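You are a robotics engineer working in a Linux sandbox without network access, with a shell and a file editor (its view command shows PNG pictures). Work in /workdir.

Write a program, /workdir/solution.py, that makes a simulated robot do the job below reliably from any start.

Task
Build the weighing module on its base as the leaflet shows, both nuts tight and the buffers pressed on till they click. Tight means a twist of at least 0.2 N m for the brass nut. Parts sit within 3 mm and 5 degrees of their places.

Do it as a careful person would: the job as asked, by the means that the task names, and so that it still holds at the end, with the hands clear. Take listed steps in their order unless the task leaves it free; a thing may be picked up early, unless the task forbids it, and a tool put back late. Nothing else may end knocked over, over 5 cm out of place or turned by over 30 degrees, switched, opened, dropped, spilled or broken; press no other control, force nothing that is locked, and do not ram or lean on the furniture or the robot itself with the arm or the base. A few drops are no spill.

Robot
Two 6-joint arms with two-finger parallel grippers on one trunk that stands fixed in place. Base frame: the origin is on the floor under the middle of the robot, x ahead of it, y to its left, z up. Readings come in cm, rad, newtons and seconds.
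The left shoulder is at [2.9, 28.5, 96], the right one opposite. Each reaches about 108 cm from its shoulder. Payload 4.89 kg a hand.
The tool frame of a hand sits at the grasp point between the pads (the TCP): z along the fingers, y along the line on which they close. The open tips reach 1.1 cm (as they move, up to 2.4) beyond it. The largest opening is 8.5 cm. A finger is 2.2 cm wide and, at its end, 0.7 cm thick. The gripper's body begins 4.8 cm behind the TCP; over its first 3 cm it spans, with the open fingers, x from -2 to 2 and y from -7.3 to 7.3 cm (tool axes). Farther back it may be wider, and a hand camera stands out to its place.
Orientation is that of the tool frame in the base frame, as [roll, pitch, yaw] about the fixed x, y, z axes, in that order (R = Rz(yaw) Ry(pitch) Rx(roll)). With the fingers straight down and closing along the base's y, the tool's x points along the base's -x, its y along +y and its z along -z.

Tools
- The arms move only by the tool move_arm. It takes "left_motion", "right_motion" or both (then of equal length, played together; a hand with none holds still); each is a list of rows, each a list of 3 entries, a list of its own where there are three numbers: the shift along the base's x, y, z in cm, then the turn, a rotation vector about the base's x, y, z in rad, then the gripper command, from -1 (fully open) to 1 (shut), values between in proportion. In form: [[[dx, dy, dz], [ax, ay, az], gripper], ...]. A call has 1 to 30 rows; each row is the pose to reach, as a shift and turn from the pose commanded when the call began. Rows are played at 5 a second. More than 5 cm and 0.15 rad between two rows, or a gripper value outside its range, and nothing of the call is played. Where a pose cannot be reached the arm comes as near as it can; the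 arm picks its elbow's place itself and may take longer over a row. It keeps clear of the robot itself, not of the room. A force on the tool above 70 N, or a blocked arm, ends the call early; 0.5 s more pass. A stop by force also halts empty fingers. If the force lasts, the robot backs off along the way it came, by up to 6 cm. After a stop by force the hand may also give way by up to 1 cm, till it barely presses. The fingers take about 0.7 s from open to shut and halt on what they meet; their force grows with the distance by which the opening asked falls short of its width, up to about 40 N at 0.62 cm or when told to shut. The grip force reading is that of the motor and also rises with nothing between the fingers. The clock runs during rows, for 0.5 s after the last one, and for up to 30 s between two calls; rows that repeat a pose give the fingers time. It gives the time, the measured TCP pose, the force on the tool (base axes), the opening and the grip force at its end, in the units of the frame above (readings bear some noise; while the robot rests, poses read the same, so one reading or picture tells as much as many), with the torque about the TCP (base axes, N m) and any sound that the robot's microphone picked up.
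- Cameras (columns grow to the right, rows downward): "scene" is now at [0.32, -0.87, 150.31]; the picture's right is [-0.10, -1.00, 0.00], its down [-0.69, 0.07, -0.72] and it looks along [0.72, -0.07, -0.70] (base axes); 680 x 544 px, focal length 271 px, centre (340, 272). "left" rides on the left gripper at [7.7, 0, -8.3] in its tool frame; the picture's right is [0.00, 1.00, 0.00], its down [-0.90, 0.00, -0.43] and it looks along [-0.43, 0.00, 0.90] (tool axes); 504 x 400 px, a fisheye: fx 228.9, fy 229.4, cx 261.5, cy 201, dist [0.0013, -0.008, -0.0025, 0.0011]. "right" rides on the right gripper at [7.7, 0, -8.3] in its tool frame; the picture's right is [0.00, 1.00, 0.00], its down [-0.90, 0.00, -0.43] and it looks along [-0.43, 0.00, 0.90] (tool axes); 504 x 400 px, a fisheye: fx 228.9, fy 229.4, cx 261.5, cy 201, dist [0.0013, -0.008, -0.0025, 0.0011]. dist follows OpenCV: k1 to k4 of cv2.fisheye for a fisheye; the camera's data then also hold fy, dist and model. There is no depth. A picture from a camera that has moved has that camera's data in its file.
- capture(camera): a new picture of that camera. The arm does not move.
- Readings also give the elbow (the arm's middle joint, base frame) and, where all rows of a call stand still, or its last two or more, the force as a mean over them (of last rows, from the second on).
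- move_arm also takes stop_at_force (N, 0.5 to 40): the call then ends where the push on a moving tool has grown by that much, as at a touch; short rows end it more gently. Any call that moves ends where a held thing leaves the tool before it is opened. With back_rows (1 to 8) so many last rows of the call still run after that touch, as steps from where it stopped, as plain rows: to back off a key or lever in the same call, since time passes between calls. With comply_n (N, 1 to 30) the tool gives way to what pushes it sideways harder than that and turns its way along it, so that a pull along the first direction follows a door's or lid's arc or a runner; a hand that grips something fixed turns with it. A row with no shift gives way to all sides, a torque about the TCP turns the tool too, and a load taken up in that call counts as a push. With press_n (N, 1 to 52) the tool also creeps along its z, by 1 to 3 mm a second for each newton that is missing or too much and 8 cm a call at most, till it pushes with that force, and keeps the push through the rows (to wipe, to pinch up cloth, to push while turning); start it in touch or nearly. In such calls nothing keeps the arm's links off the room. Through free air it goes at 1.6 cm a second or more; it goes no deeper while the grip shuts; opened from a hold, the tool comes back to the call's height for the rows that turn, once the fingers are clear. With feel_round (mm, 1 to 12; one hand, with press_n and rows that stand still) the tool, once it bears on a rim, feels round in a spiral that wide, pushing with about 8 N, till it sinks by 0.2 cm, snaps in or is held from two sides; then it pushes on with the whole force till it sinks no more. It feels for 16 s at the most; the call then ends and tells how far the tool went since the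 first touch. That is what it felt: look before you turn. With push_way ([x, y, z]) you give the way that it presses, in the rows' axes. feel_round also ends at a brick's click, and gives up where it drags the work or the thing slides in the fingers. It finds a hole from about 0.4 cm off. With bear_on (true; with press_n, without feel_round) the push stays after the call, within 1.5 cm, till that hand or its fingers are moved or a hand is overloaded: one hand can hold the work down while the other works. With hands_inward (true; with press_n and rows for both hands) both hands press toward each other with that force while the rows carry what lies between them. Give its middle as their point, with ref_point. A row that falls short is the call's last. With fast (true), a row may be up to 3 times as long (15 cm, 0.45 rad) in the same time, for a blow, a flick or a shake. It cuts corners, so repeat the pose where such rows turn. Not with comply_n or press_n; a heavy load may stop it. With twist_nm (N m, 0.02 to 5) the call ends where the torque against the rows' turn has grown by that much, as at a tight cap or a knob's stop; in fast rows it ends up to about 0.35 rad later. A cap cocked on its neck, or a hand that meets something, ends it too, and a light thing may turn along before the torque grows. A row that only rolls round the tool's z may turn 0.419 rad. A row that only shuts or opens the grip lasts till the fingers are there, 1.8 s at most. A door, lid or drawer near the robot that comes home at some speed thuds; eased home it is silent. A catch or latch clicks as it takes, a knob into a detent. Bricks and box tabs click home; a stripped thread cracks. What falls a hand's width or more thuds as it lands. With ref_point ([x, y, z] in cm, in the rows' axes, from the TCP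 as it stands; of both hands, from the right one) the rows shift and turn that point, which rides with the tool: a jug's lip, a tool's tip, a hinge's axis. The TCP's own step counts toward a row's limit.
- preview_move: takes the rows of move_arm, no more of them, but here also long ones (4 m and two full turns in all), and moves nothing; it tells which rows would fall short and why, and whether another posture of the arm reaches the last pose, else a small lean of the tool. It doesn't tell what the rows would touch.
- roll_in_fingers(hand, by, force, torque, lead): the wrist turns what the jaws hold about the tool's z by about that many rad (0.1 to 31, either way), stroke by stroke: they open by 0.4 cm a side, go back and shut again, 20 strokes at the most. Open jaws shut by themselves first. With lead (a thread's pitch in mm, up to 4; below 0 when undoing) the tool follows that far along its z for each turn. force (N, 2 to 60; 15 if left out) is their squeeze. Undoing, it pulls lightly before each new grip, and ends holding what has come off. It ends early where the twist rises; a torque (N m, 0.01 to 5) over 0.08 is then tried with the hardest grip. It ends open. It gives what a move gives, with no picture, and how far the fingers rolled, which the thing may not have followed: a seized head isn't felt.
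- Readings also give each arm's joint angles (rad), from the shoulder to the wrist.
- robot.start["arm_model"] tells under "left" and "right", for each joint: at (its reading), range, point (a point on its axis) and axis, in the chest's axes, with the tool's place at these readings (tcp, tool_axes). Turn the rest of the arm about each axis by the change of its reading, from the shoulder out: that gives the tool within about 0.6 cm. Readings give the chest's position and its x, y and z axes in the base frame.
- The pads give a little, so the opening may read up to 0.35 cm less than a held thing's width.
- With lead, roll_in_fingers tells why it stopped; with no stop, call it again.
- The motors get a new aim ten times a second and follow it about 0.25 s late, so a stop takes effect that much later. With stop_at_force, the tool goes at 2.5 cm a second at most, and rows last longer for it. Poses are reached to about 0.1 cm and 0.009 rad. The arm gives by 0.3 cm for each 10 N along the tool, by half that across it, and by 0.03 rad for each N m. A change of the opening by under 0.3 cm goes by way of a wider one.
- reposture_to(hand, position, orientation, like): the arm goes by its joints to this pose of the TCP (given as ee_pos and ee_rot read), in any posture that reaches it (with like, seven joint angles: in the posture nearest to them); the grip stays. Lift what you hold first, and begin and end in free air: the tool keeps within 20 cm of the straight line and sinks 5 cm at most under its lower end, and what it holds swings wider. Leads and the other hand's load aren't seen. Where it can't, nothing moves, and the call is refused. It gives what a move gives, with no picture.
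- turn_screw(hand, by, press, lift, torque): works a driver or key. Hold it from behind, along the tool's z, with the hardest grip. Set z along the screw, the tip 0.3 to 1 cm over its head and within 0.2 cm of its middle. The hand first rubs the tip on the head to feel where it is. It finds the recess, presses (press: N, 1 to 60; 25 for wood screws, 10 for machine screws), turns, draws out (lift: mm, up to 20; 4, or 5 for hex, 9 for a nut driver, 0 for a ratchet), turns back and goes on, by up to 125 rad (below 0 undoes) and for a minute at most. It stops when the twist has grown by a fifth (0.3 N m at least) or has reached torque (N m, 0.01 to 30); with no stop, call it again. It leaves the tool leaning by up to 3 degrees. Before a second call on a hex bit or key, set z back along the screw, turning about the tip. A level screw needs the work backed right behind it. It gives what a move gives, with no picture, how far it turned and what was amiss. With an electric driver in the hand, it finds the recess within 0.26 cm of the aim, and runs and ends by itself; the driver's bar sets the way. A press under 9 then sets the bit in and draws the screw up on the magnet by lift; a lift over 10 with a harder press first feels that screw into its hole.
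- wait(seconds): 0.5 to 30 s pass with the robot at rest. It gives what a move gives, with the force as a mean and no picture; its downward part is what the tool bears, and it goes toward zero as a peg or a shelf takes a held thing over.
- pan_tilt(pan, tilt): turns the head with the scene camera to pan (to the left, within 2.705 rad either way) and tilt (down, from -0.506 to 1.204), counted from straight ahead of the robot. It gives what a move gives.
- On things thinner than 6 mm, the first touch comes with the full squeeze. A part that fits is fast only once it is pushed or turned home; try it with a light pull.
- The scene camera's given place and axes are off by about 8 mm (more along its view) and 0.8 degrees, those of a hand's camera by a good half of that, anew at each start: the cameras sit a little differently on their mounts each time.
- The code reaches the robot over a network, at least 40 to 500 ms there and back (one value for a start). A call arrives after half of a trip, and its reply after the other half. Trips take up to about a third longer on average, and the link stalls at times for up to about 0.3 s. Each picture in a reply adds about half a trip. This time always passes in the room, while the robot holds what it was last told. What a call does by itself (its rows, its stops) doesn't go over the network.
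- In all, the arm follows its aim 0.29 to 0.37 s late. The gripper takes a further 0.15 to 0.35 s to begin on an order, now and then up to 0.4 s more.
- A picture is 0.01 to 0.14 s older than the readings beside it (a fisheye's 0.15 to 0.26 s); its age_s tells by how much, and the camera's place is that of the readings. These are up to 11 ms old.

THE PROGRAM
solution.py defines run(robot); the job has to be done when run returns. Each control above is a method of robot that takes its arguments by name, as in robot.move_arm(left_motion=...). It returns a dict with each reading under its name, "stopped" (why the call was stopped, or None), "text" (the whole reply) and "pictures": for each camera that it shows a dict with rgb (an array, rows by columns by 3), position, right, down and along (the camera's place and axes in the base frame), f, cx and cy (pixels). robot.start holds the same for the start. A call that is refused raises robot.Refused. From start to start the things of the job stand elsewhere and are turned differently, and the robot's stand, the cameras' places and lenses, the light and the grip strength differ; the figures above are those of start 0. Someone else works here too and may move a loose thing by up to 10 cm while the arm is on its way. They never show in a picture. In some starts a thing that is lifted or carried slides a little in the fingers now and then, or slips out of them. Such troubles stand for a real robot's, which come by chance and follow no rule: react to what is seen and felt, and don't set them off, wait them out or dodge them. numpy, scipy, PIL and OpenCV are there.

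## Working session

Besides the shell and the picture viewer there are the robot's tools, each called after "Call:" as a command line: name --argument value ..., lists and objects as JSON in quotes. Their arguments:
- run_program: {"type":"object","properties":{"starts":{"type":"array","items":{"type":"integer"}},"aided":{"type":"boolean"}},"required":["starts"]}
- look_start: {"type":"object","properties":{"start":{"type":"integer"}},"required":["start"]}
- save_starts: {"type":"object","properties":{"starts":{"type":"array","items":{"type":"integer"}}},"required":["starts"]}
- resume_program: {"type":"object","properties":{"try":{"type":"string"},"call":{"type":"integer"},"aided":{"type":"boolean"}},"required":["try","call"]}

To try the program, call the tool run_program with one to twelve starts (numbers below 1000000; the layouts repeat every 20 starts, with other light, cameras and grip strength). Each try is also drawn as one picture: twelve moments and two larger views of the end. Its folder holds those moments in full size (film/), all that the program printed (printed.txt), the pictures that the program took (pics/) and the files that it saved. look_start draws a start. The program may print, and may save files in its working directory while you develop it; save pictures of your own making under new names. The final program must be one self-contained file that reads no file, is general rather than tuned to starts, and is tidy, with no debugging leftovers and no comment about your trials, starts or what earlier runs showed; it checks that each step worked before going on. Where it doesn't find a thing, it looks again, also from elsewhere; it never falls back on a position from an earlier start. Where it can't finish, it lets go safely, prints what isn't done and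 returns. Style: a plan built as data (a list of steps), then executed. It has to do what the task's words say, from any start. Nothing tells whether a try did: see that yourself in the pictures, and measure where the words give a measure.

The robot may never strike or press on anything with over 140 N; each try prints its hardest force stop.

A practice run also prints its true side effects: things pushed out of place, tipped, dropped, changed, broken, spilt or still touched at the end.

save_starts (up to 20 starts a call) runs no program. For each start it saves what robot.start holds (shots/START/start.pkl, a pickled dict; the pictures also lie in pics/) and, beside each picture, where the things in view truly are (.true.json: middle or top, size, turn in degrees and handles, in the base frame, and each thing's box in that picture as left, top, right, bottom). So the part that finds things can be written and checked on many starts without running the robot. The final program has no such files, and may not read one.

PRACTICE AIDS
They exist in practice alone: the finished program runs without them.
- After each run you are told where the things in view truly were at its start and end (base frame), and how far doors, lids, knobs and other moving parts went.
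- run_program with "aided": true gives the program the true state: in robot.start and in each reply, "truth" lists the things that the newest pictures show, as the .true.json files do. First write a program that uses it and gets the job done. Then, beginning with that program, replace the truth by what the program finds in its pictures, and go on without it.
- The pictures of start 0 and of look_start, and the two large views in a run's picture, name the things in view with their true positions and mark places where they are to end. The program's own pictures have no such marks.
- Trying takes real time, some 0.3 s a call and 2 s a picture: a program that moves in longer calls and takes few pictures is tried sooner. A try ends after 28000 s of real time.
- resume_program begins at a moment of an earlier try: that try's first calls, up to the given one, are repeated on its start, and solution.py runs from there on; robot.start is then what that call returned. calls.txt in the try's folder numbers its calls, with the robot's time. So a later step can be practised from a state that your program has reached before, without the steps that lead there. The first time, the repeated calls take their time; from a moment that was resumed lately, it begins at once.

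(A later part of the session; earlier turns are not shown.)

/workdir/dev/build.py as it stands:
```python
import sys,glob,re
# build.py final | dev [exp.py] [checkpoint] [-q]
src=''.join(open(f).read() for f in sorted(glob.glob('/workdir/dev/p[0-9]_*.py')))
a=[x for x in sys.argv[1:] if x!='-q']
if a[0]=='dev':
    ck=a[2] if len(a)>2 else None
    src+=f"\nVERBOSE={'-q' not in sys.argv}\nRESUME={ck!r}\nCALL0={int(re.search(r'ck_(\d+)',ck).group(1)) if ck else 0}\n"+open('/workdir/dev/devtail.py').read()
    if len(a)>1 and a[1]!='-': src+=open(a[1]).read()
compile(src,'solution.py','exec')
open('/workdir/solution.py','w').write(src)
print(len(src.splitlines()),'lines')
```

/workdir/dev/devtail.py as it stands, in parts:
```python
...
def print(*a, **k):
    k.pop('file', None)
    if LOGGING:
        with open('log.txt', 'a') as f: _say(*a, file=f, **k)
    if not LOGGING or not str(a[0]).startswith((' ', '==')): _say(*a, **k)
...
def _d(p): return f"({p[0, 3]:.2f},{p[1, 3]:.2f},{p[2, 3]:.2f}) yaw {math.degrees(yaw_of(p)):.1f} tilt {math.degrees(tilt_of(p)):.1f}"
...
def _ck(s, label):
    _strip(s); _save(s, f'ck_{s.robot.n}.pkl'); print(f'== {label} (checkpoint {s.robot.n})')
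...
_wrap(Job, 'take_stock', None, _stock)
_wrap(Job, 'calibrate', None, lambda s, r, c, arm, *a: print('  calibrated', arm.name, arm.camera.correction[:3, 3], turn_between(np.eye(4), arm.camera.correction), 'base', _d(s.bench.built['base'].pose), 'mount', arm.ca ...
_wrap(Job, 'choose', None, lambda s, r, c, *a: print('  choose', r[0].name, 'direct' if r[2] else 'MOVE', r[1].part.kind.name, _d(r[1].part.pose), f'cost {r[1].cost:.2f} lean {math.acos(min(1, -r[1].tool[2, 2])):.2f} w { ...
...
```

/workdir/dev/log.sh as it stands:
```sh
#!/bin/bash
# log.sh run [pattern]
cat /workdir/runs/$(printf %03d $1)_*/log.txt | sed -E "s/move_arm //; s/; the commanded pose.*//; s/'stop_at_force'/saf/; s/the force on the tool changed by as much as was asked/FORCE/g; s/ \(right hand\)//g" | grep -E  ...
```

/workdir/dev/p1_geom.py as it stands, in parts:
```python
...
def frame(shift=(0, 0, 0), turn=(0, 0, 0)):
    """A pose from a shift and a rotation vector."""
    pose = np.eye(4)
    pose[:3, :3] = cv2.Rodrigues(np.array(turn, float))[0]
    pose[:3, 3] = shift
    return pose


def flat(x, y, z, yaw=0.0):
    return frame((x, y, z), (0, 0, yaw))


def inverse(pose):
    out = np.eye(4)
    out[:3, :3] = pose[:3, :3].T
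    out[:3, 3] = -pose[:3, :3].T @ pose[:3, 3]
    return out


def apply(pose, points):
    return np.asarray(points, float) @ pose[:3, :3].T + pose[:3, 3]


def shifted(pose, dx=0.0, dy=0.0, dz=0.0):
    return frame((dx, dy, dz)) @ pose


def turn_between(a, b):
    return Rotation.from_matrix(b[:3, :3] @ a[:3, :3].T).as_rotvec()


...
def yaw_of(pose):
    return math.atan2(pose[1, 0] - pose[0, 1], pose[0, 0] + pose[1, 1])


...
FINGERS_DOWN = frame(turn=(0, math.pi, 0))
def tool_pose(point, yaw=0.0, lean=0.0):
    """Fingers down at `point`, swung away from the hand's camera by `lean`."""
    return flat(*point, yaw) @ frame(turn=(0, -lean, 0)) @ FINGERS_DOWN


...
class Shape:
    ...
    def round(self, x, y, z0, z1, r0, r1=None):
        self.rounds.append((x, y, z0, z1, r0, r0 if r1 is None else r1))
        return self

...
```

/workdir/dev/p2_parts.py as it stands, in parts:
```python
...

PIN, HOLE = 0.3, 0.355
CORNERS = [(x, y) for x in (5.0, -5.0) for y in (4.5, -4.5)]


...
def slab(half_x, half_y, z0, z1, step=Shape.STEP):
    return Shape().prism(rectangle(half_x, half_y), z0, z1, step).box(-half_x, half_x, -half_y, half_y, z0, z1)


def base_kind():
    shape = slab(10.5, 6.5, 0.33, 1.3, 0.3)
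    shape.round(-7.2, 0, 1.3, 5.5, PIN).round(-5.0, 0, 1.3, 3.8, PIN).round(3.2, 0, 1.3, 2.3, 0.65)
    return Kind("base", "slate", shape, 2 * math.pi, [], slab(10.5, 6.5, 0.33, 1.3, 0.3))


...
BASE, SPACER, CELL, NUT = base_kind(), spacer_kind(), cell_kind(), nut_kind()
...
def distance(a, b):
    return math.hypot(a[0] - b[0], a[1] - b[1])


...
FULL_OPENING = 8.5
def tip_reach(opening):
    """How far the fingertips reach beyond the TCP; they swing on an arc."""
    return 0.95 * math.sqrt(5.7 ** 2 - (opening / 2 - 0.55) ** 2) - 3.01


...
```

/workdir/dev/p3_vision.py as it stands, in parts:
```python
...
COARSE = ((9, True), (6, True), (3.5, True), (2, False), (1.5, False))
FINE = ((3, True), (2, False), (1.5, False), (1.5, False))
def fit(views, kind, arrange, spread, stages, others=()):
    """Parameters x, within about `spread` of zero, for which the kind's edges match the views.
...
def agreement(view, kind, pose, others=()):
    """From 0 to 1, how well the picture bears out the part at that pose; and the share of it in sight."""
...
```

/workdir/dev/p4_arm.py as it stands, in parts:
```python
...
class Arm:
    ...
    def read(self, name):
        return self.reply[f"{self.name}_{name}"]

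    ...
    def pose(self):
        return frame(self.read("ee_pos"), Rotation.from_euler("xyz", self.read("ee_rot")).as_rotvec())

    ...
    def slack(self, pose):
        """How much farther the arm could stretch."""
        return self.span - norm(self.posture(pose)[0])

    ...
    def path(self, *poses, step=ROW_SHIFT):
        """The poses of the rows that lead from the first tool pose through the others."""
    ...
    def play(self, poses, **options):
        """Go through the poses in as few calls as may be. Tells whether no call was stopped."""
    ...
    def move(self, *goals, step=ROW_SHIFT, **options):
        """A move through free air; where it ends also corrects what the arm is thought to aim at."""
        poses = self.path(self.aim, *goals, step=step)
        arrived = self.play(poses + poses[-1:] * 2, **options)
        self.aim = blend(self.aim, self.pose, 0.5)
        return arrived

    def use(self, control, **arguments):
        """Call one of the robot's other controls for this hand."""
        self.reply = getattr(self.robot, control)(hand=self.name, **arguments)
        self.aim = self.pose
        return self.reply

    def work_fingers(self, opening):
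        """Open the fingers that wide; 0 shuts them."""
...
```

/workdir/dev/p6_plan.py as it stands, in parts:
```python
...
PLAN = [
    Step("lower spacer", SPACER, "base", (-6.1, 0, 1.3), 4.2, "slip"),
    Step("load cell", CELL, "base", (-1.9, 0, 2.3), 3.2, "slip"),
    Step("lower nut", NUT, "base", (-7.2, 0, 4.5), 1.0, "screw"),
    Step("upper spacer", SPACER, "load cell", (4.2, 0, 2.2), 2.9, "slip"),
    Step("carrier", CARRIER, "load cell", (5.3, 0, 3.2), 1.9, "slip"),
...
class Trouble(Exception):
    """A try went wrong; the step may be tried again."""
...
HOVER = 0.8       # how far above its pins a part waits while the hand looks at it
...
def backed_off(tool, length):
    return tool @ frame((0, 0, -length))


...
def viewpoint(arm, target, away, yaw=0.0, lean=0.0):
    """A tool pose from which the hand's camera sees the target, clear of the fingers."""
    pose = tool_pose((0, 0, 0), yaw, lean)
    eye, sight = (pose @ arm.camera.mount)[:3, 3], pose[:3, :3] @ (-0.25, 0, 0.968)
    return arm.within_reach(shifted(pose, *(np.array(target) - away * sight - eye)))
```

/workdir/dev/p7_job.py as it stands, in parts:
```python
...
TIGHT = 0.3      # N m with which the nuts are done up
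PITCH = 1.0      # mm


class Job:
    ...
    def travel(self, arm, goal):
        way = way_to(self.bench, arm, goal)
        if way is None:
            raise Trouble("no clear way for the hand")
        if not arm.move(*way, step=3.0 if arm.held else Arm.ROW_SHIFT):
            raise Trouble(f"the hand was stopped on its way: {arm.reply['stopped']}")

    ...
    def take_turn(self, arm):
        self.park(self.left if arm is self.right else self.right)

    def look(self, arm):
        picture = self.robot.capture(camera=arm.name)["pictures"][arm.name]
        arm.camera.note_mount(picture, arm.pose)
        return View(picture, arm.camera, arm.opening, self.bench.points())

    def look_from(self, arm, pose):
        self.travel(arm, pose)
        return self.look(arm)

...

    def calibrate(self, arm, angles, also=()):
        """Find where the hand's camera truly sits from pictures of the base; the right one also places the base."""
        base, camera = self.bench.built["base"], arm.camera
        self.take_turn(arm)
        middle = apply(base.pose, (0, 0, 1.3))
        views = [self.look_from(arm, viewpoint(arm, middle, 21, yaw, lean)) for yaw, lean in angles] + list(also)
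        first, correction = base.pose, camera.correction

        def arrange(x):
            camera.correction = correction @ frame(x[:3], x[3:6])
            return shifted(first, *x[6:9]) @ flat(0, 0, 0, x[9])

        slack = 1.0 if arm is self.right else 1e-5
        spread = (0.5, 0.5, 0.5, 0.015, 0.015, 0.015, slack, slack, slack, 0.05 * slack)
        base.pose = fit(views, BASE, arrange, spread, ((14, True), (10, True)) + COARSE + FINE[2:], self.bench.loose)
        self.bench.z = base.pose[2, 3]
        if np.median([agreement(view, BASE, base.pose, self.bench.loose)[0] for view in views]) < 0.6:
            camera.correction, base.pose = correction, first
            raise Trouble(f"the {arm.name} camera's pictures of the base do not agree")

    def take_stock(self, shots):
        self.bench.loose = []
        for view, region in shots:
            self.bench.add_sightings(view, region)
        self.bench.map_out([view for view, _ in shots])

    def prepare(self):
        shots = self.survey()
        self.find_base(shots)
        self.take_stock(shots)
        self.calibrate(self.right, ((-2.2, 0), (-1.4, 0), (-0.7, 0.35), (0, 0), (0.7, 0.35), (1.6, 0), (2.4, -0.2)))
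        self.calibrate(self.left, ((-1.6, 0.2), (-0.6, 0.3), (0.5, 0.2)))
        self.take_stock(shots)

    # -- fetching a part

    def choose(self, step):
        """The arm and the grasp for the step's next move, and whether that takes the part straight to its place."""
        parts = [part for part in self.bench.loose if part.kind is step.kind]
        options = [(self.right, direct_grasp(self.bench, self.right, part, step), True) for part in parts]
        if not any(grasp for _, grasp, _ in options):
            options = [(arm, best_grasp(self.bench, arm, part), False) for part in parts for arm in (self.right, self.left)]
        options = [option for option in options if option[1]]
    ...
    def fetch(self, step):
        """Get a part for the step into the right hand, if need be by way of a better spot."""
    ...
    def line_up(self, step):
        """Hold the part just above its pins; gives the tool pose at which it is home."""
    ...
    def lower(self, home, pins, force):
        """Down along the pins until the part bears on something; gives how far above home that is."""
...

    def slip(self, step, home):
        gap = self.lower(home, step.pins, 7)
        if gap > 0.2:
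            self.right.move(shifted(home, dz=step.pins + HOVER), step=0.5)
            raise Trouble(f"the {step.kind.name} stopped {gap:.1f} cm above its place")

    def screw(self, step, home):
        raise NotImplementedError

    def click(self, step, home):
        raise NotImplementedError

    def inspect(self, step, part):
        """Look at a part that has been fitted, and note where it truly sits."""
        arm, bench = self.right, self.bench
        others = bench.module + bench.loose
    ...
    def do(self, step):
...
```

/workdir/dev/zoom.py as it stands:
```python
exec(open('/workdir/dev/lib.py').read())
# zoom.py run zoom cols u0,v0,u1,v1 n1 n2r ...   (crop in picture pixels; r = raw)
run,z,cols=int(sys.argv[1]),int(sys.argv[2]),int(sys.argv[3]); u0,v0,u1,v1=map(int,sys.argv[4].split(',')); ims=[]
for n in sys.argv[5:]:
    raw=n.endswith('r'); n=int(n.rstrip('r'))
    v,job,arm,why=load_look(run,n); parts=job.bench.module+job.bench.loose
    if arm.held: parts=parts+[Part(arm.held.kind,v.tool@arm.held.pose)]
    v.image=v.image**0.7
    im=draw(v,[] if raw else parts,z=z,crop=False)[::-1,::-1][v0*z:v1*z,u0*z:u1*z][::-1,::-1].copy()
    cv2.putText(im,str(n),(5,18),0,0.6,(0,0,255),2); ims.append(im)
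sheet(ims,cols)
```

View /workdir/v/z.png

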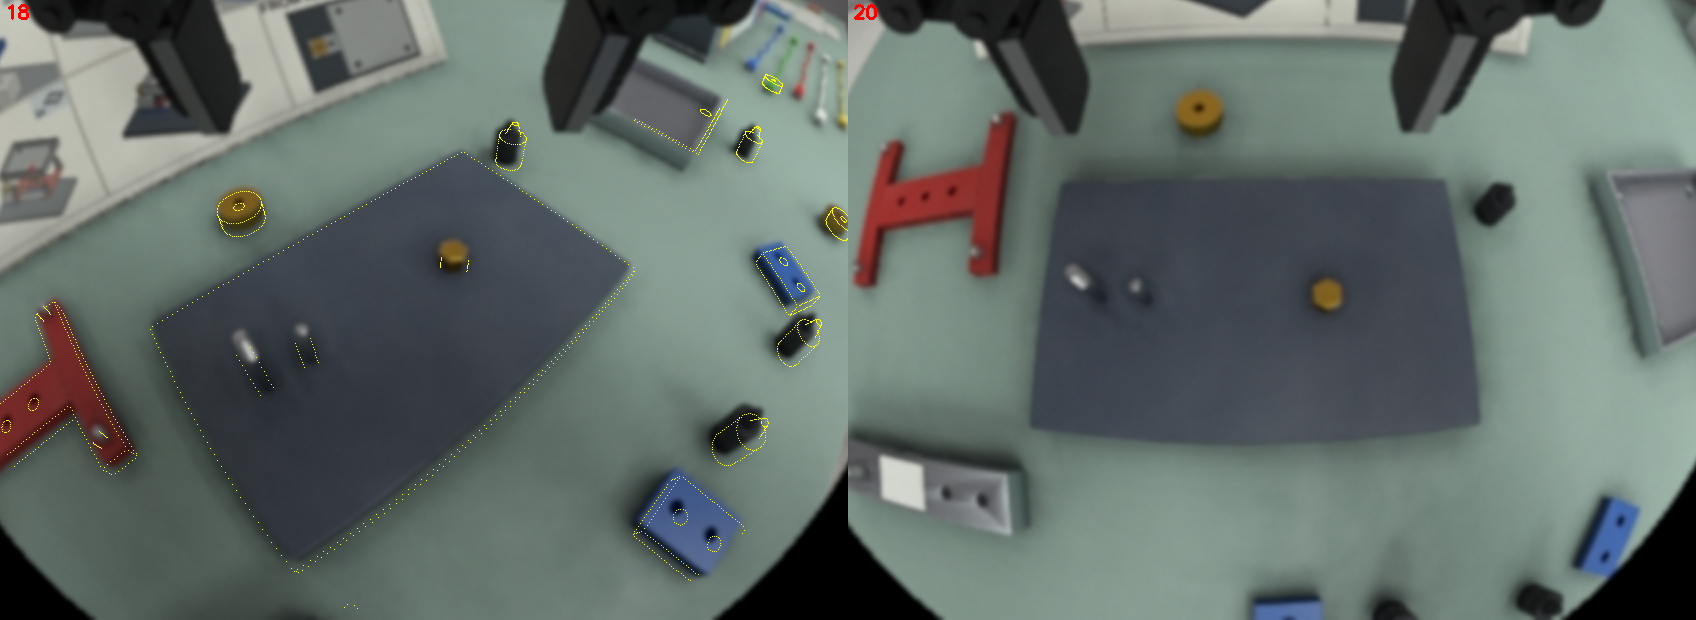

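```bash
cd /workdir/dev; python - <<'E'
s=open('p2_parts.py').read()
s=s.replace("slab(10.5, 6.5, 0.33, 1.3, 0.3)","slab(10.5, 6.5, 0.4, PLATE, 0.3)")
s=s.replace("shape.round(-7.2, 0, 1.3, 5.5, PIN).round(-5.0, 0, 1.3, 3.8, PIN).round(3.2, 0, 1.3, 2.3, 0.65)","shape.round(-7.2, 0, PLATE, 5.5, PIN).round(-5.0, 0, PLATE, 3.9, PIN).round(3.2, 0, PLATE, 2.3, 0.65)")
s=s.replace("PIN, HOLE = 0.3, 0.355\n","PIN, HOLE = 0.3, 0.355\nPLATE = 1.4    # height of the base's top face\n")
open('p2_parts.py','w').write(s)
s=open('p6_plan.py').read()
s=s.replace("(-6.1, 0, 1.3), 4.2","(-6.1, 0, 1.4), 4.1").replace("(-1.9, 0, 2.3), 3.2","(-1.9, 0, 2.4), 3.1").replace("(-7.2, 0, 4.5), 1.0","(-7.2, 0, 4.6), 0.9")
open('p6_plan.py','w').write(s)
s=open('p7_job.py').read()
a=s.index("    def calibrate("); b=s.index("    def take_stock(")
s=s[:a]+'''    def feel_height(self):
        """Touch the base's plate with the shut fingers, to learn how high it and the bench are."""
        arm, base = self.right, self.bench.built["base"]
        spot = min((apply(base.pose, (0, y, PLATE)) for y in (-4, 4)), key=lambda spot: distance(spot, arm.shoulder))
        touch = backed_off(tool_pose(spot), tip_reach(0))
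        self.travel(arm, shifted(touch, dz=6))
        arm.work_fingers(0)
        arm.move(shifted(touch, dz=2))
        touched = not arm.play(arm.path(arm.aim, shifted(touch, dz=-1.5), step=0.12), stop_at_force=3)
        error = arm.pose[2, 3] - touch[2, 3]
        arm.move(shifted(touch, dz=6))
        arm.work_fingers(FULL_OPENING)
        if not touched:
            raise Trouble("the base's plate was not felt")
        base.pose = shifted(base.pose, dz=error)
        self.bench.z = base.pose[2, 3]

    def circle_base(self, arm, angles):
        middle = apply(self.bench.built["base"].pose, (0, 0, PLATE))
        self.take_turn(arm)
        return [self.look_from(arm, viewpoint(arm, middle, 21, yaw, lean)) for yaw, lean in angles]

    def calibrate(self, views, slack):
        """Find where a hand's camera truly sits from its pictures of the base, whose place may be off by `slack`."""
        base, camera = self.bench.built["base"], views[0].camera
        first, correction = base.pose, camera.correction

        def arrange(x):
            camera.correction = correction @ frame(x[:3], x[3:6])
            return shifted(first, *x[6:9]) @ flat(0, 0, 0, x[9])

        spread = np.r_[0.5, 0.5, 0.5, 0.015, 0.015, 0.015, slack, 0.05 * slack[0]] + 1e-5
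        base.pose = fit(views, BASE, arrange, spread, ((14, True), (10, True)) + COARSE + FINE[2:], self.bench.loose)
        self.bench.z = base.pose[2, 3]
        if np.median([agreement(view, BASE, base.pose, self.bench.loose)[0] for view in views]) < 0.6:
            camera.correction, base.pose = correction, first
            raise Trouble("the pictures of the base do not agree")

'''+s[b:]
a=s.index("        self.calibrate(self.right, (("); b=s.index("    # -- fetching")
s=s[:a]+'''        views = self.circle_base(self.right, ((-2.2, 0), (-1.4, 0), (-0.7, 0.35), (0, 0), (0.7, 0.35), (1.6, 0), (2.4, -0.2)))
        self.calibrate(views, (1, 1, 1))
        self.feel_height()
        self.calibrate(views, (1, 1, 0))
        self.calibrate(self.circle_base(self.left, ((-1.6, 0.2), (-0.6, 0.3), (0.5, 0.2))), (0, 0, 0))
        self.take_stock(shots)

'''+s[b:]
a=s.index("    def slip("); b=s.index("    def screw(")
s=s[:a]+'''    def slip(self, step, home):
        """Slide the part down its pins, feeling for the way where it catches."""
        arm = self.right
        gap = self.lower(home, step.pins, 6)
        for _ in range(3):
            if gap < SEATED:
                return
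            arm.play([arm.aim] * 2, press_n=10, feel_round=3)
            arm.aim = arm.pose
            gap = arm.pose[2, 3] - home[2, 3]
        if gap >= SEATED:
            arm.move(shifted(arm.aim, dz=step.pins + HOVER - gap), step=0.5)
            raise Trouble(f"the {step.kind.name} stopped {gap:.1f} cm above its place")

'''+s[b:]
s=s.replace("PITCH = 1.0      # mm\n","PITCH = 1.0      # mm\nSEATED = 0.18    # a part that stops higher above its place than this is not home\n")
open('p7_job.py','w').write(s)
s=open('devtail.py').read()
s=s.replace("lambda s, r, c, arm, *a: print('  calibrated', arm.name, arm.camera.correction[:3, 3], turn_between(np.eye(4), arm.camera.correction), 'base', _d(s.bench.built['base'].pose), 'mount', arm.camera.mount[:3, 3]))","lambda s, r, c, V, *a: print('  calibrated', V[0].camera.correction[:3, 3], turn_between(np.eye(4), V[0].camera.correction), 'base', _d(s.bench.built['base'].pose), 'mount', V[0].camera.mount[:3, 3], 'agree', [round(agreement(v, BASE, s.bench.built['base'].pose, s.bench.loose)[0], 2) for v in V]))")
open('devtail.py','w').write(s)
E
cat > e1.py <<'E'
def experiment(job):
    if not job.bench.built: job.prepare()
    arm=job.right; job.take_turn(arm)
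    for w in (0,3.0,6.0):
        t=backed_off(tool_pose((76,-22,74)),tip_reach(w))
        job.travel(arm,shifted(t,dz=6)); arm.work_fingers(w); arm.move(shifted(t,dz=1))
        arm.play(arm.path(arm.aim,shifted(t,dz=-1),step=0.1),stop_at_force=3)
        print('touch table w',w,arm.opening,'reach',arm.pose[2,3]-74,'model',tip_reach(w))
        arm.move(shifted(t,dz=6))
    for st in PLAN[:2]: job.do(st)
    _ck(job,'nut')
    job.fetch(PLAN[2]); home=job.line_up(PLAN[2]); job.home=home; _ck(job,'over stud')
E
python build.py dev e1.py
```

```text
1449 lines
```

Call:
run_program --starts '[7]'

```text
start 7: the program ran to its end; ended at 235 s after 98 calls; force stops 0; side effects: wm nut1 is still touched; picture: runs/009_start7/film.png
truly, at the start (base frame, cm): spacer block middle [70.0, -30.5, 74.5], turned 149.0 degrees; load cell middle [74.5, 6.7, 76.5], turned 94.0 degrees; spacer block middle [68.7, -12.4, 74.5], turned 1.0 degrees; pan carrier middle [91.2, 9.5, 74.9], turned -82.0 degrees; weighing pan middle [86.8, -41.1, 75.0], turned 95.0 degrees; brass nut middle [96.1, -8.0, 74.8], turned 147.0 degrees; brass nut middle [66.7, -41.1, 74.8], turned 168.0 degrees; pan buffer middle [68.0, -25.2, 75.5], turned -111.0 degrees; pan buffer middle [69.2, -17.3, 75.5], turned -173.0 degrees; pan buffer middle [90.2, -24.4, 75.5], turned 154.0 degrees; pan buffer middle [77.2, -43.3, 75.5], turned -11.0 degrees; module base middle [85.2, -11.0, 76.7], turned -90.0 degrees; white plug middle [70.1, -65.0, 74.7], turned -90.0 degrees; yellow plug middle [66.2, -70.0, 74.7], turned -90.0 degrees
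truly, at the end (base frame, cm): spacer block middle [85.2, -4.9, 75.9], turned -90.0 degrees; load cell middle [85.2, -9.0, 78.9], turned -89.0 degrees; spacer block middle [68.7, -12.4, 74.5], turned 1.0 degrees; pan carrier middle [91.2, 9.5, 74.9], turned -82.0 degrees; weighing pan middle [86.8, -41.1, 75.0], turned 95.0 degrees; brass nut middle [96.1, -8.0, 74.8], turned 147.0 degrees; brass nut middle [85.1, -3.8, 80.8], turned -156.0 degrees; pan buffer middle [68.0, -25.2, 75.5], turned -111.0 degrees; pan buffer middle [69.2, -17.3, 75.5], turned -173.0 degrees; pan buffer middle [90.2, -24.4, 75.5], turned 154.0 degrees; module base middle [85.2, -11.0, 76.7], turned -90.0 degrees; leaflet middle [113.1, -11.0, 87.3], turned -90.0 degrees
touch table w 0 0.01 reach 2.4000000000000057 model 2.3797327160073527
touch table w 3.0 3.02 reach 2.3599999999999994 model 2.329262004247404
touch table w 6.0 5.96 reach 1.8900000000000006 model 1.8792707789608052
calls 98 pictures 26 cpu 19.82664834
```

```bash
cd /workdir; dev/log.sh 9 'calib|loose|==|choose|sight [TF]|pick|hold|gap|feel|since|inspect|!!' 330
```

```text
  loose: cell (74.4,5.1) 94 s0.59; carrier (91.0,10.0) 98 s0.86; block (68.5,-12.0) 1 s0.90; nut (95.9,-7.5) -0 s0.96; buffer (90.0,-24.0) 0 s0.85; buffer (67.9,-24.9) -0 s0.77; buffer (69.1,-16.8) 0 s0.75; pan (86.7,-40.9) 94 s0.70; block (69.9,-30.1) 149 s0.91; nut (66.6,-40.8) -0 s0.91; nut (78.4,-64.7) 0 s0.46; buffer (77.2,
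  calibrated [-0.264 -0.164 -0.057] [-0.006 -0.004  0.002] base (85.16,-11.00,73.89) yaw -89.9 tilt 0.0 mount [ 7.704 -0.001 -8.328] agree [0.82, 0.83, 0.85, 0.89, 0.93, 0.83, 0.81]
  calibrated [-0.257 -0.073 -0.174] [-0.005 -0.005  0.002] base (85.14,-11.00,74.02) yaw -89.9 tilt 0.0 mount [ 7.704 -0.001 -8.328] agree [0.83, 0.82, 0.84, 0.88, 0.93, 0.83, 0.81]
  calibrated [-0.128 -0.067 -0.072] [-0.017 -0.004 -0.002] base (85.14,-11.00,74.02) yaw -89.9 tilt 0.0 mount [ 7.671 -0.001 -8.309] agree [0.82, 0.94, 0.93]
  loose: cell (74.4,6.7) 95 s0.80; carrier (91.2,9.6) 98 s0.87; block (68.6,-12.4) 1 s0.91; nut (96.1,-7.8) -0 s0.96; buffer (90.2,-24.4) 0 s0.86; buffer (68.0,-25.2) -0 s0.78; buffer (69.1,-17.1) 0 s0.76; pan (86.8,-41.3) 94 s0.65; block (70.0,-30.5) 149 s0.91; nut (66.6,-41.1) -0 s0.92; nut (78.4,-65.2) 0 s0.46; buffer (77.2,-
== lower spacer (checkpoint 55)
  choose right direct spacer block (69.99,-30.45,74.02) yaw 148.9 tilt 0.0 cost 0.08 lean 0.00 w 3.0 open 4.8
  sight True (70.05,-30.48,74.02) yaw 148.9 tilt 0.0
  sight True (70.12,-30.52,74.02) yaw 148.8 tilt 0.0
  pick True 3.0
== line_up lower spacer (checkpoint 63)
  [65] look right for measure_hold
  hold moved [0.039 0.024 0.009] [ 0.    -0.001 -0.002] agree 0.87 0.75
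  lower gap 0.02
  [70] look right for inspect
  inspect lower spacer in base frame (-6.20,-0.06,1.40) yaw 0.3 tilt 0.0 world (85.07,-4.80,75.42) yaw -89.6 tilt 0.0
== load cell (checkpoint 70)
  choose right direct load cell (74.36,6.68,74.02) yaw 94.6 tilt 0.0 cost 0.18 lean 0.00 w 3.0 open 4.8
  sight True (74.38,6.76,74.02) yaw 94.2 tilt 0.0
  sight True (74.38,6.75,74.02) yaw 94.1 tilt 0.0
  pick True 2.94
== line_up load cell (checkpoint 78)
  [81] look right for measure_hold
  hold moved [ 0.23   0.038 -0.016] [0.    0.    0.009] agree 0.49 0.45
  lower gap 3.11
  [84] t=208.0 r n=2 {'press_n': 10, 'feel_round': 3} p=[85.21, -9.13, 79.14] r=[3.14, 0.0, 1.582] F=[-0.38, -0.56, 3.78] M=[-0.01, 0.0, -0.01] w=2.94 g=41.3 stopped in row 2: it sank and bears again, or is held from two sides
     TEXT the right tool went since the first touch: [0.12, 0.24, -3.05] | stopped in row 2: it sank and bears again, or is held from two sides
  [87] look right for inspect
  inspect load cell in base frame (-1.98,0.06,2.40) yaw 0.2 tilt 0.0 world (85.20,-9.02,76.42) yaw -89.7 tilt 0.0
== nut (checkpoint 87)
  choose right direct brass nut (66.73,-41.28,74.02) yaw -0.0 tilt 0.0 cost 0.02 lean 0.00 w 2.65 open 4.5
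  sight True (66.71,-41.08,74.02) yaw -0.0 tilt 0.0
  sight True (66.74,-41.08,74.02) yaw 0.0 tilt 0.0
  pick True 2.68
== line_up lower nut (checkpoint 95)
  [97] look right for measure_hold
  hold moved [-0.031  0.033  0.008] [ 0.  0. -0.] agree 0.91 0.67
== over stud (checkpoint 98)
```

```bash
cd /workdir/dev; dev=1; python zoom.py 9 3 4 205,30,320,300 81r 81 87r 87
```

```text
(no output)
```

View /workdir/v/z.png

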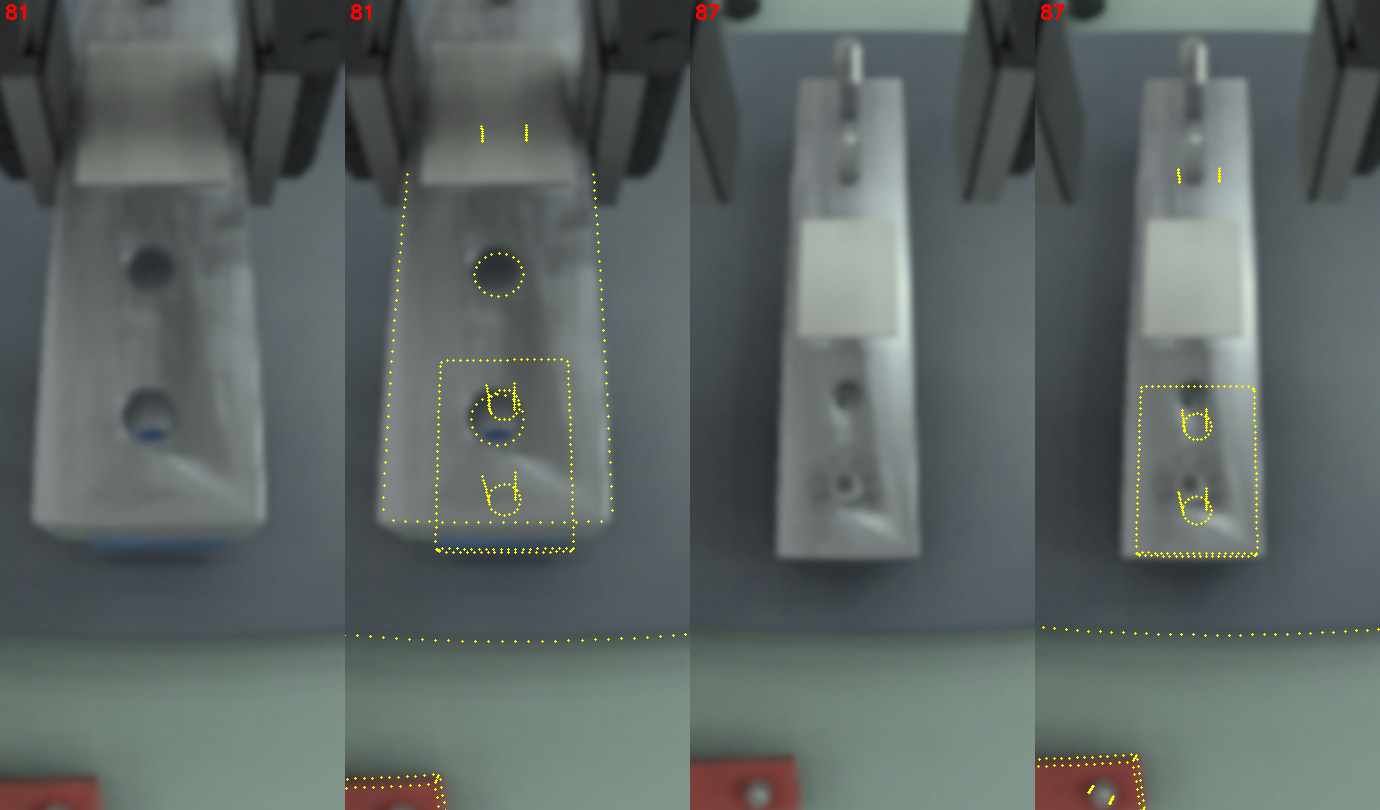

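```bash
cd /workdir/dev; cat > e3.py <<'E'
def experiment(job):
    st=PLAN[2]; arm=job.right; home=job.home
    def rep(l): print(l,(arm.pose[:3,3]-home[:3,3]).round(2),'yaw %.2f'%yaw_of(arm.pose@inverse(FINGERS_DOWN)),arm.opening,arm.read('ft_force'),arm.read('moment'),arm.reply['stopped'])
    gap=job.lower(home,st.pins,5); rep('lower')
    arm.play([arm.aim]*2,press_n=6); arm.aim=arm.pose; rep('press')
    job.look(arm)
    for k in range(6):
        arm.play([arm.aim@flat(0,0,0,0.3*i) for i in (1,2,3)],press_n=5,twist_nm=0.15); arm.aim=arm.pose; rep('turn')
        if k==1: break
    _ck(job,'started')
    for k in range(3):
        arm.use('roll_in_fingers',by=6.28,lead=1.0,torque=0.1); rep('roll'); print(arm.reply['text'].split('\n')[-1])
        arm.grip=1-2*arm.opening/8.5
        job.look(arm)
        if arm.reply['stopped']: break
E
python build.py dev e3.py /workdir/runs/009_start7/ck_98.pkl
```

```text
1452 lines
```

Call:
resume_program --try "009_start7" --call 98

```text
start 7: the program ran to its end; ended at 273 s after 7 calls; force stops 0; side effects: none; picture: runs/010_start7/film.png
truly, at the start (base frame, cm): spacer block middle [70.0, -30.5, 74.5], turned 149.0 degrees; load cell middle [74.5, 6.7, 76.5], turned 94.0 degrees; spacer block middle [68.7, -12.4, 74.5], turned 1.0 degrees; pan carrier middle [91.2, 9.5, 74.9], turned -82.0 degrees; weighing pan middle [86.8, -41.1, 75.0], turned 95.0 degrees; brass nut middle [96.1, -8.0, 74.8], turned 147.0 degrees; brass nut middle [66.7, -41.1, 74.8], turned 168.0 degrees; pan buffer middle [68.0, -25.2, 75.5], turned -111.0 degrees; pan buffer middle [69.2, -17.3, 75.5], turned -173.0 degrees; pan buffer middle [90.2, -24.4, 75.5], turned 154.0 degrees; pan buffer middle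 [77.2, -43.3, 75.5], turned -11.0 degrees; module base middle [85.2, -11.0, 76.7], turned -90.0 degrees; white plug middle [70.1, -65.0, 74.7], turned -90.0 degrees; yellow plug middle [66.2, -70.0, 74.7], turned -90.0 degrees
truly, at the end (base frame, cm): spacer block middle [85.2, -4.9, 75.9], turned -90.0 degrees; load cell middle [85.2, -9.0, 78.9], turned -89.0 degrees; spacer block middle [68.7, -12.4, 74.5], turned 1.0 degrees; pan carrier middle [91.2, 9.5, 74.9], turned -82.0 degrees; weighing pan middle [86.8, -41.1, 75.0], turned 95.0 degrees; brass nut middle [96.1, -8.0, 74.8], turned 147.0 degrees; brass nut middle [76.9, 3.4, 75.4], turned 12.0 degrees; pan buffer middle [68.0, -25.2, 75.5], turned -111.0 degrees; pan buffer middle [69.2, -17.3, 75.5], turned -173.0 degrees; pan buffer middle [90.2, -24.4, 75.5], turned 154.0 degrees; pan buffer middle [77.2, -43.3, 75.5], turned -11.0 degrees; module base middle [85.2, -11.0, 76.7], turned -90.0 degrees; leaflet middle [113.1, -11.0, 87.3], turned -90.0 degrees
lower [-0.04 -0.07  0.93] yaw 0.32 2.69 [-1.1, 0.1, 0.0] [-0.01, 0.0, 0.0] stopped in row 9 (right hand): the force on the tool changed by as much as was asked; the commanded pose now lies on the row's line, as far along as the tool got
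press [-0.04 -0.07  0.92] yaw 0.32 2.69 [-1.3, -1.9, 6.2] [-0.01, 0.04, 0.02] None
turn [-0.04 -0.05  0.93] yaw -0.58 2.69 [-0.4, 0.1, 4.7] [-0.03, 0.05, 0.03] None
turn [-0.02 -0.06  0.92] yaw -1.48 2.69 [-1.2, 0.6, 4.5] [0.04, 0.0, -0.03] None
roll [0.01 0.05 0.83] yaw 0.78 0.02 [0.0, -0.4, -0.1] [-0.01, 0.01, -0.01] the grip shut on nothing
stopped: the grip shut on nothing
calls 105 pictures 2 cpu 0.602126181
```

```bash
cd /workdir; dev/log.sh 10 '^ ' 500
```

```text
  [99] t=237.2 r n=15 {saf: 5} p=[85.01, -3.93, 82.23] r=[3.136, 0.001, -2.824] F=[-1.1, 0.1, 0.0] M=[-0.01, 0.0, 0.0] w=2.69 g=41.0 stopped in row 9: FORCE
     TEXT stopped in row 9: FORCE
  lower gap 0.93
  [100] t=238.5 r n=2 {'press_n': 6} p=[85.01, -3.93, 82.22] r=[3.136, 0.003, -2.824] F=[-0.89, -0.53, 4.46] M=[-0.01, 0.04, 0.02] w=2.69 g=40.6  
     TEXT 
  [101] look right for experiment
  [102] t=240.2 r n=3 {'press_n': 5, 'twist_nm': 0.15} p=[85.01, -3.91, 82.23] r=[3.138, -0.005, 2.557] F=[-0.4, 0.1, 4.7] M=[-0.03, 0.05, 0.03] w=2.69 g=41.0  
     TEXT 
  [103] t=241.6 r n=3 {'press_n': 5, 'twist_nm': 0.15} p=[85.03, -3.92, 82.22] r=[-3.14, -0.007, 1.66] F=[-1.2, 0.6, 4.5] M=[0.04, 0.0, -0.03] w=2.69 g=41.0  
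     TEXT 
  [104] t=273.1 roll_in_fingers r n=0 {'hand': 'right', 'by': 6.28, 'lead': 1.0, 'torque': 0.1} p=[85.06, -3.81, 82.13] r=[3.133, -0.014, -2.358] F=[-0.15, 0.03, -0.02] M=[-0.01, 0.01, -0.01] w=0.02 g=33.4 the grip shut on nothing {'fingers rolled': 4.014, 'strokes': 2}
     TEXT fingers rolled: 4.014 | strokes: 2 | stopped: the grip shut on nothing
  [105] look right for experiment
```

```bash
cd /workdir/dev; cat > e3.py <<'E'
def experiment(job):
    st=PLAN[2]; arm=job.right; home=job.home
    def rep(l): print(l,(arm.pose[:3,3]-home[:3,3]).round(2),'yaw %.2f'%yaw_of(arm.pose@inverse(FINGERS_DOWN)),arm.opening,arm.read('ft_force'),arm.read('moment'),(arm.reply['stopped'] or '')[:70])
    gap=job.lower(home,st.pins,5); rep('lower')
    arm.play([arm.aim]*2,press_n=8,feel_round=3); arm.aim=arm.pose; rep('feel')
    _ck(job,'felt')
    job.look(arm)
    for k in range(4):
        arm.play([arm.aim@flat(0,0,0,0.25*i) for i in (1,2,3)],press_n=5,twist_nm=0.15); arm.aim=arm.pose; rep('turn')
    _ck(job,'started')
    arm.play([shifted(arm.aim,dz=0.1*i) for i in range(1,8)],stop_at_force=8); rep('pull')
E
python build.py dev e3.py /workdir/runs/009_start7/ck_98.pkl
```

```text
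1448 lines
```

Call:
resume_program --try "009_start7" --call 98

```text
start 7: the program ran to its end; ended at 252 s after 8 calls; force stops 0; side effects: wm nut1 is still touched; picture: runs/011_start7/film.png
truly, at the start (base frame, cm): spacer block middle [70.0, -30.5, 74.5], turned 149.0 degrees; load cell middle [74.5, 6.7, 76.5], turned 94.0 degrees; spacer block middle [68.7, -12.4, 74.5], turned 1.0 degrees; pan carrier middle [91.2, 9.5, 74.9], turned -82.0 degrees; weighing pan middle [86.8, -41.1, 75.0], turned 95.0 degrees; brass nut middle [96.1, -8.0, 74.8], turned 147.0 degrees; brass nut middle [66.7, -41.1, 74.8], turned 168.0 degrees; pan buffer middle [68.0, -25.2, 75.5], turned -111.0 degrees; pan buffer middle [69.2, -17.3, 75.5], turned -173.0 degrees; pan buffer middle [90.2, -24.4, 75.5], turned 154.0 degrees; pan buffer middle [77.2, -43.3, 75.5], turned -11.0 degrees; module base middle [85.2, -11.0, 76.7], turned -90.0 degrees; white plug middle [70.1, -65.0, 74.7], turned -90.0 degrees; yellow plug middle [66.2, -70.0, 74.7], turned -90.0 degrees
truly, at the end (base frame, cm): spacer block middle [85.1, -4.9, 75.9], turned -89.0 degrees; load cell middle [85.2, -9.0, 78.9], turned -89.0 degrees; spacer block middle [68.7, -12.4, 74.5], turned 1.0 degrees; pan carrier middle [91.2, 9.5, 74.9], turned -82.0 degrees; weighing pan middle [86.8, -41.1, 75.0], turned 95.0 degrees; brass nut middle [96.1, -8.0, 74.8], turned 147.0 degrees; brass nut middle [85.2, -3.8, 79.9], turned 33.0 degrees; pan buffer middle [68.0, -25.2, 75.5], turned -111.0 degrees; pan buffer middle [69.2, -17.3, 75.5], turned -173.0 degrees; pan buffer middle [90.2, -24.4, 75.5], turned 154.0 degrees; pan buffer middle [77.2, -43.3, 75.5],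 turned -11.0 degrees; module base middle [85.2, -11.0, 76.7], turned -90.0 degrees; leaflet middle [113.1, -11.0, 87.3], turned -90.0 degrees
lower [-0.04 -0.07  0.93] yaw 0.32 2.69 [-1.1, 0.1, 0.0] [-0.01, 0.0, 0.0] stopped in row 9 (right hand): the force on the tool changed by as muc
feel [0.1  0.02 0.59] yaw 0.32 2.69 [0.8, 1.3, 1.1] [0.02, -0.01, 0.0] stopped in row 2 (right hand): it sank and bears again, or is held fro
turn [0.1  0.05 0.57] yaw -0.43 2.69 [-0.5, 0.1, 5.3] [-0.22, 0.12, 0.02] 
turn [0.11 0.07 0.55] yaw -1.18 2.69 [1.6, 2.9, 5.7] [-0.11, 0.18, 0.03] 
turn [0.14 0.06 0.54] yaw -1.93 2.69 [0.1, 2.4, 3.2] [0.08, 0.07, 0.02] 
turn [0.14 0.09 0.55] yaw -2.68 2.69 [0.1, 2.6, 5.5] [0.02, 0.09, 0.04] 
pull [0.14 0.09 0.55] yaw -2.68 2.69 [0.5, 1.1, -0.3] [-0.01, -0.03, -0.04] stopped in row 7 (right hand): the force on the tool changed by as muc
calls 106 pictures 1 cpu 0.41797709
```

```bash
cd /workdir; dev/log.sh 11 'TEXT .|==' 500
```

```text
     TEXT stopped in row 9: FORCE
     TEXT the right tool went since the first touch: [0.12, 0.1, -0.32] | stopped in row 2: it sank and bears again, or is held from two sides
== felt (checkpoint 100)
== started (checkpoint 105)
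     TEXT stopped in row 7: FORCE
```

```bash
cd /workdir/dev; cat > e3.py <<'E'
def experiment(job):
    st=PLAN[2]; arm=job.right; home=job.home
    def rep(l): print(l,(arm.pose[:3,3]-home[:3,3]).round(2),'yaw %.2f'%yaw_of(arm.pose@inverse(FINGERS_DOWN)),arm.opening,arm.read('ft_force'),arm.read('moment'),(arm.reply['stopped'] or '')[:170],arm.reply.get('fingers rolled'),arm.reply.get('strokes'),arm.reply['time'])
    for k in range(4):
        arm.use('roll_in_fingers',by=15,lead=1.0,torque=0.3); rep('roll')
        arm.grip=1-2*arm.opening/8.5
        _ck(job,'rolled')
        if arm.reply['stopped']: break
    arm.work_fingers(0); rep('shut')
    for k in range(8):
        arm.play([arm.aim@flat(0,0,0,0.02)]*3); rep('twist')
        if abs(arm.read('moment')[2])>0.3: break
    arm.work_fingers(4); arm.move(shifted(arm.aim,dz=6)); job.look(arm)
E
python build.py dev e3.py /workdir/runs/011_start7/ck_105.pkl
```

```text
1450 lines
```

Call:
resume_program --try "011_start7" --call 105

```text
start 7: the program ran to its end; ended at 426 s after 12 calls; force stops 0; side effects: none; picture: runs/012_start7/film.png
truly, at the start (base frame, cm): spacer block middle [70.0, -30.5, 74.5], turned 149.0 degrees; load cell middle [74.5, 6.7, 76.5], turned 94.0 degrees; spacer block middle [68.7, -12.4, 74.5], turned 1.0 degrees; pan carrier middle [91.2, 9.5, 74.9], turned -82.0 degrees; weighing pan middle [86.8, -41.1, 75.0], turned 95.0 degrees; brass nut middle [96.1, -8.0, 74.8], turned 147.0 degrees; brass nut middle [66.7, -41.1, 74.8], turned 168.0 degrees; pan buffer middle [68.0, -25.2, 75.5], turned -111.0 degrees; pan buffer middle [69.2, -17.3, 75.5], turned -173.0 degrees; pan buffer middle [90.2, -24.4, 75.5], turned 154.0 degrees; pan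 buffer middle [77.2, -43.3, 75.5], turned -11.0 degrees; module base middle [85.2, -11.0, 76.7], turned -90.0 degrees; white plug middle [70.1, -65.0, 74.7], turned -90.0 degrees; yellow plug middle [66.2, -70.0, 74.7], turned -90.0 degrees
truly, at the end (base frame, cm): spacer block middle [85.1, -4.9, 75.9], turned -90.0 degrees; load cell middle [85.2, -9.0, 78.9], turned -89.0 degrees; spacer block middle [68.7, -12.4, 74.5], turned 1.0 degrees; pan carrier middle [91.2, 9.5, 74.9], turned -82.0 degrees; weighing pan middle [86.8, -41.1, 75.0], turned 95.0 degrees; brass nut middle [96.1, -8.0, 74.8], turned 147.0 degrees; brass nut middle [85.2, -3.8, 79.4], turned 173.0 degrees; pan buffer middle [68.0, -25.2, 75.5], turned -111.0 degrees; pan buffer middle [69.2, -17.3, 75.5], turned -173.0 degrees; pan buffer middle [90.2, -24.4, 75.5], turned 154.0 degrees; pan buffer middle [77.2, -43.3, 75.5], turned -11.0 degrees; module base middle [85.2, -11.0, 76.7], turned -90.0 degrees; leaflet middle [113.1, -11.0, 87.3], turned -90.0 degrees
roll [0.14 0.07 0.35] yaw -1.97 4.05 [0.5, 1.0, 0.1] [-0.01, 0.0, 0.0]  14.992 6 313.7
roll [0.11 0.12 0.14] yaw -1.26 3.91 [0.6, 0.5, -0.3] [-0.01, 0.01, 0.01]  14.992 6 376.8
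roll [0.14 0.06 0.07] yaw 0.72 4.02 [0.0, -0.1, 0.2] [-0.01, 0.01, -0.01] the twist at the wrist rose to the torque asked for 5.009 4 413.5
shut [0.13 0.07 0.08] yaw 0.72 2.59 [-1.5, 0.6, 1.1] [-0.18, -0.06, 0.04]  None None 415.3
twist [0.13 0.07 0.08] yaw 0.71 2.59 [-1.5, 1.2, 0.7] [-0.04, 0.04, 0.28]  None None 416.7
twist [0.13 0.07 0.08] yaw 0.69 2.59 [-0.7, -0.5, 0.5] [-0.04, -0.08, 0.27]  None None 418.1
twist [0.13 0.07 0.08] yaw 0.67 2.59 [0.8, -1.9, -0.1] [0.05, -0.09, 0.28]  None None 419.5
twist [0.13 0.07 0.08] yaw 0.65 2.59 [-1.0, 0.1, 0.6] [-0.27, -0.16, 0.28]  None None 420.9
twist [0.13 0.07 0.08] yaw 0.63 2.66 [0.1, -1.1, -0.3] [-0.01, -0.09, 0.34]  None None 422.3
calls 117 pictures 1 cpu 0.693940347
```

```bash
cd /workdir; dev/log.sh 12 'TEXT .|==' 500
```

```text
     TEXT fingers rolled: 14.992 | strokes: 6
== rolled (checkpoint 106)
     TEXT fingers rolled: 14.992 | strokes: 6
== rolled (checkpoint 107)
     TEXT fingers rolled: 5.009 | strokes: 4 | stopped: the twist at the wrist rose to the torque asked for
== rolled (checkpoint 108)
```

```bash
cd /workdir/dev; cat > e3.py <<'E'
def experiment(job):
    st=PLAN[2]; arm=job.right; home=job.home
    def rep(l):
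        r=job.robot.capture(camera='right'); T=[(t['name'][:5],t['centre'],t['yaw']) for t in r.get('truth',[]) if t['name'] in('brass nut','load cell') and abs(t['centre'][0]-85)<2]
        print(l,(arm.pose[:3,3]-home[:3,3]).round(2),'yaw %.1f'%math.degrees(yaw_of(arm.pose@inverse(FINGERS_DOWN))),arm.opening,arm.read('moment'),(arm.reply['stopped'] or '')[:100],T)
    rep('start')
    arm.work_fingers(0); rep('shut')
    for k in range(9):
        arm.play([arm.aim@flat(0,0,0,0.04),arm.aim@flat(0,0,0,0.08),arm.aim@flat(0,0,0,0.08)]); rep('twist')
    for k in range(3):
        arm.play([arm.aim@flat(0,0,0,-0.03),arm.aim@flat(0,0,0,-0.06),arm.aim@flat(0,0,0,-0.06)]); rep('back')
E
python build.py dev e3.py /workdir/runs/012_start7/ck_108.pkl
```

```text
1448 lines
```

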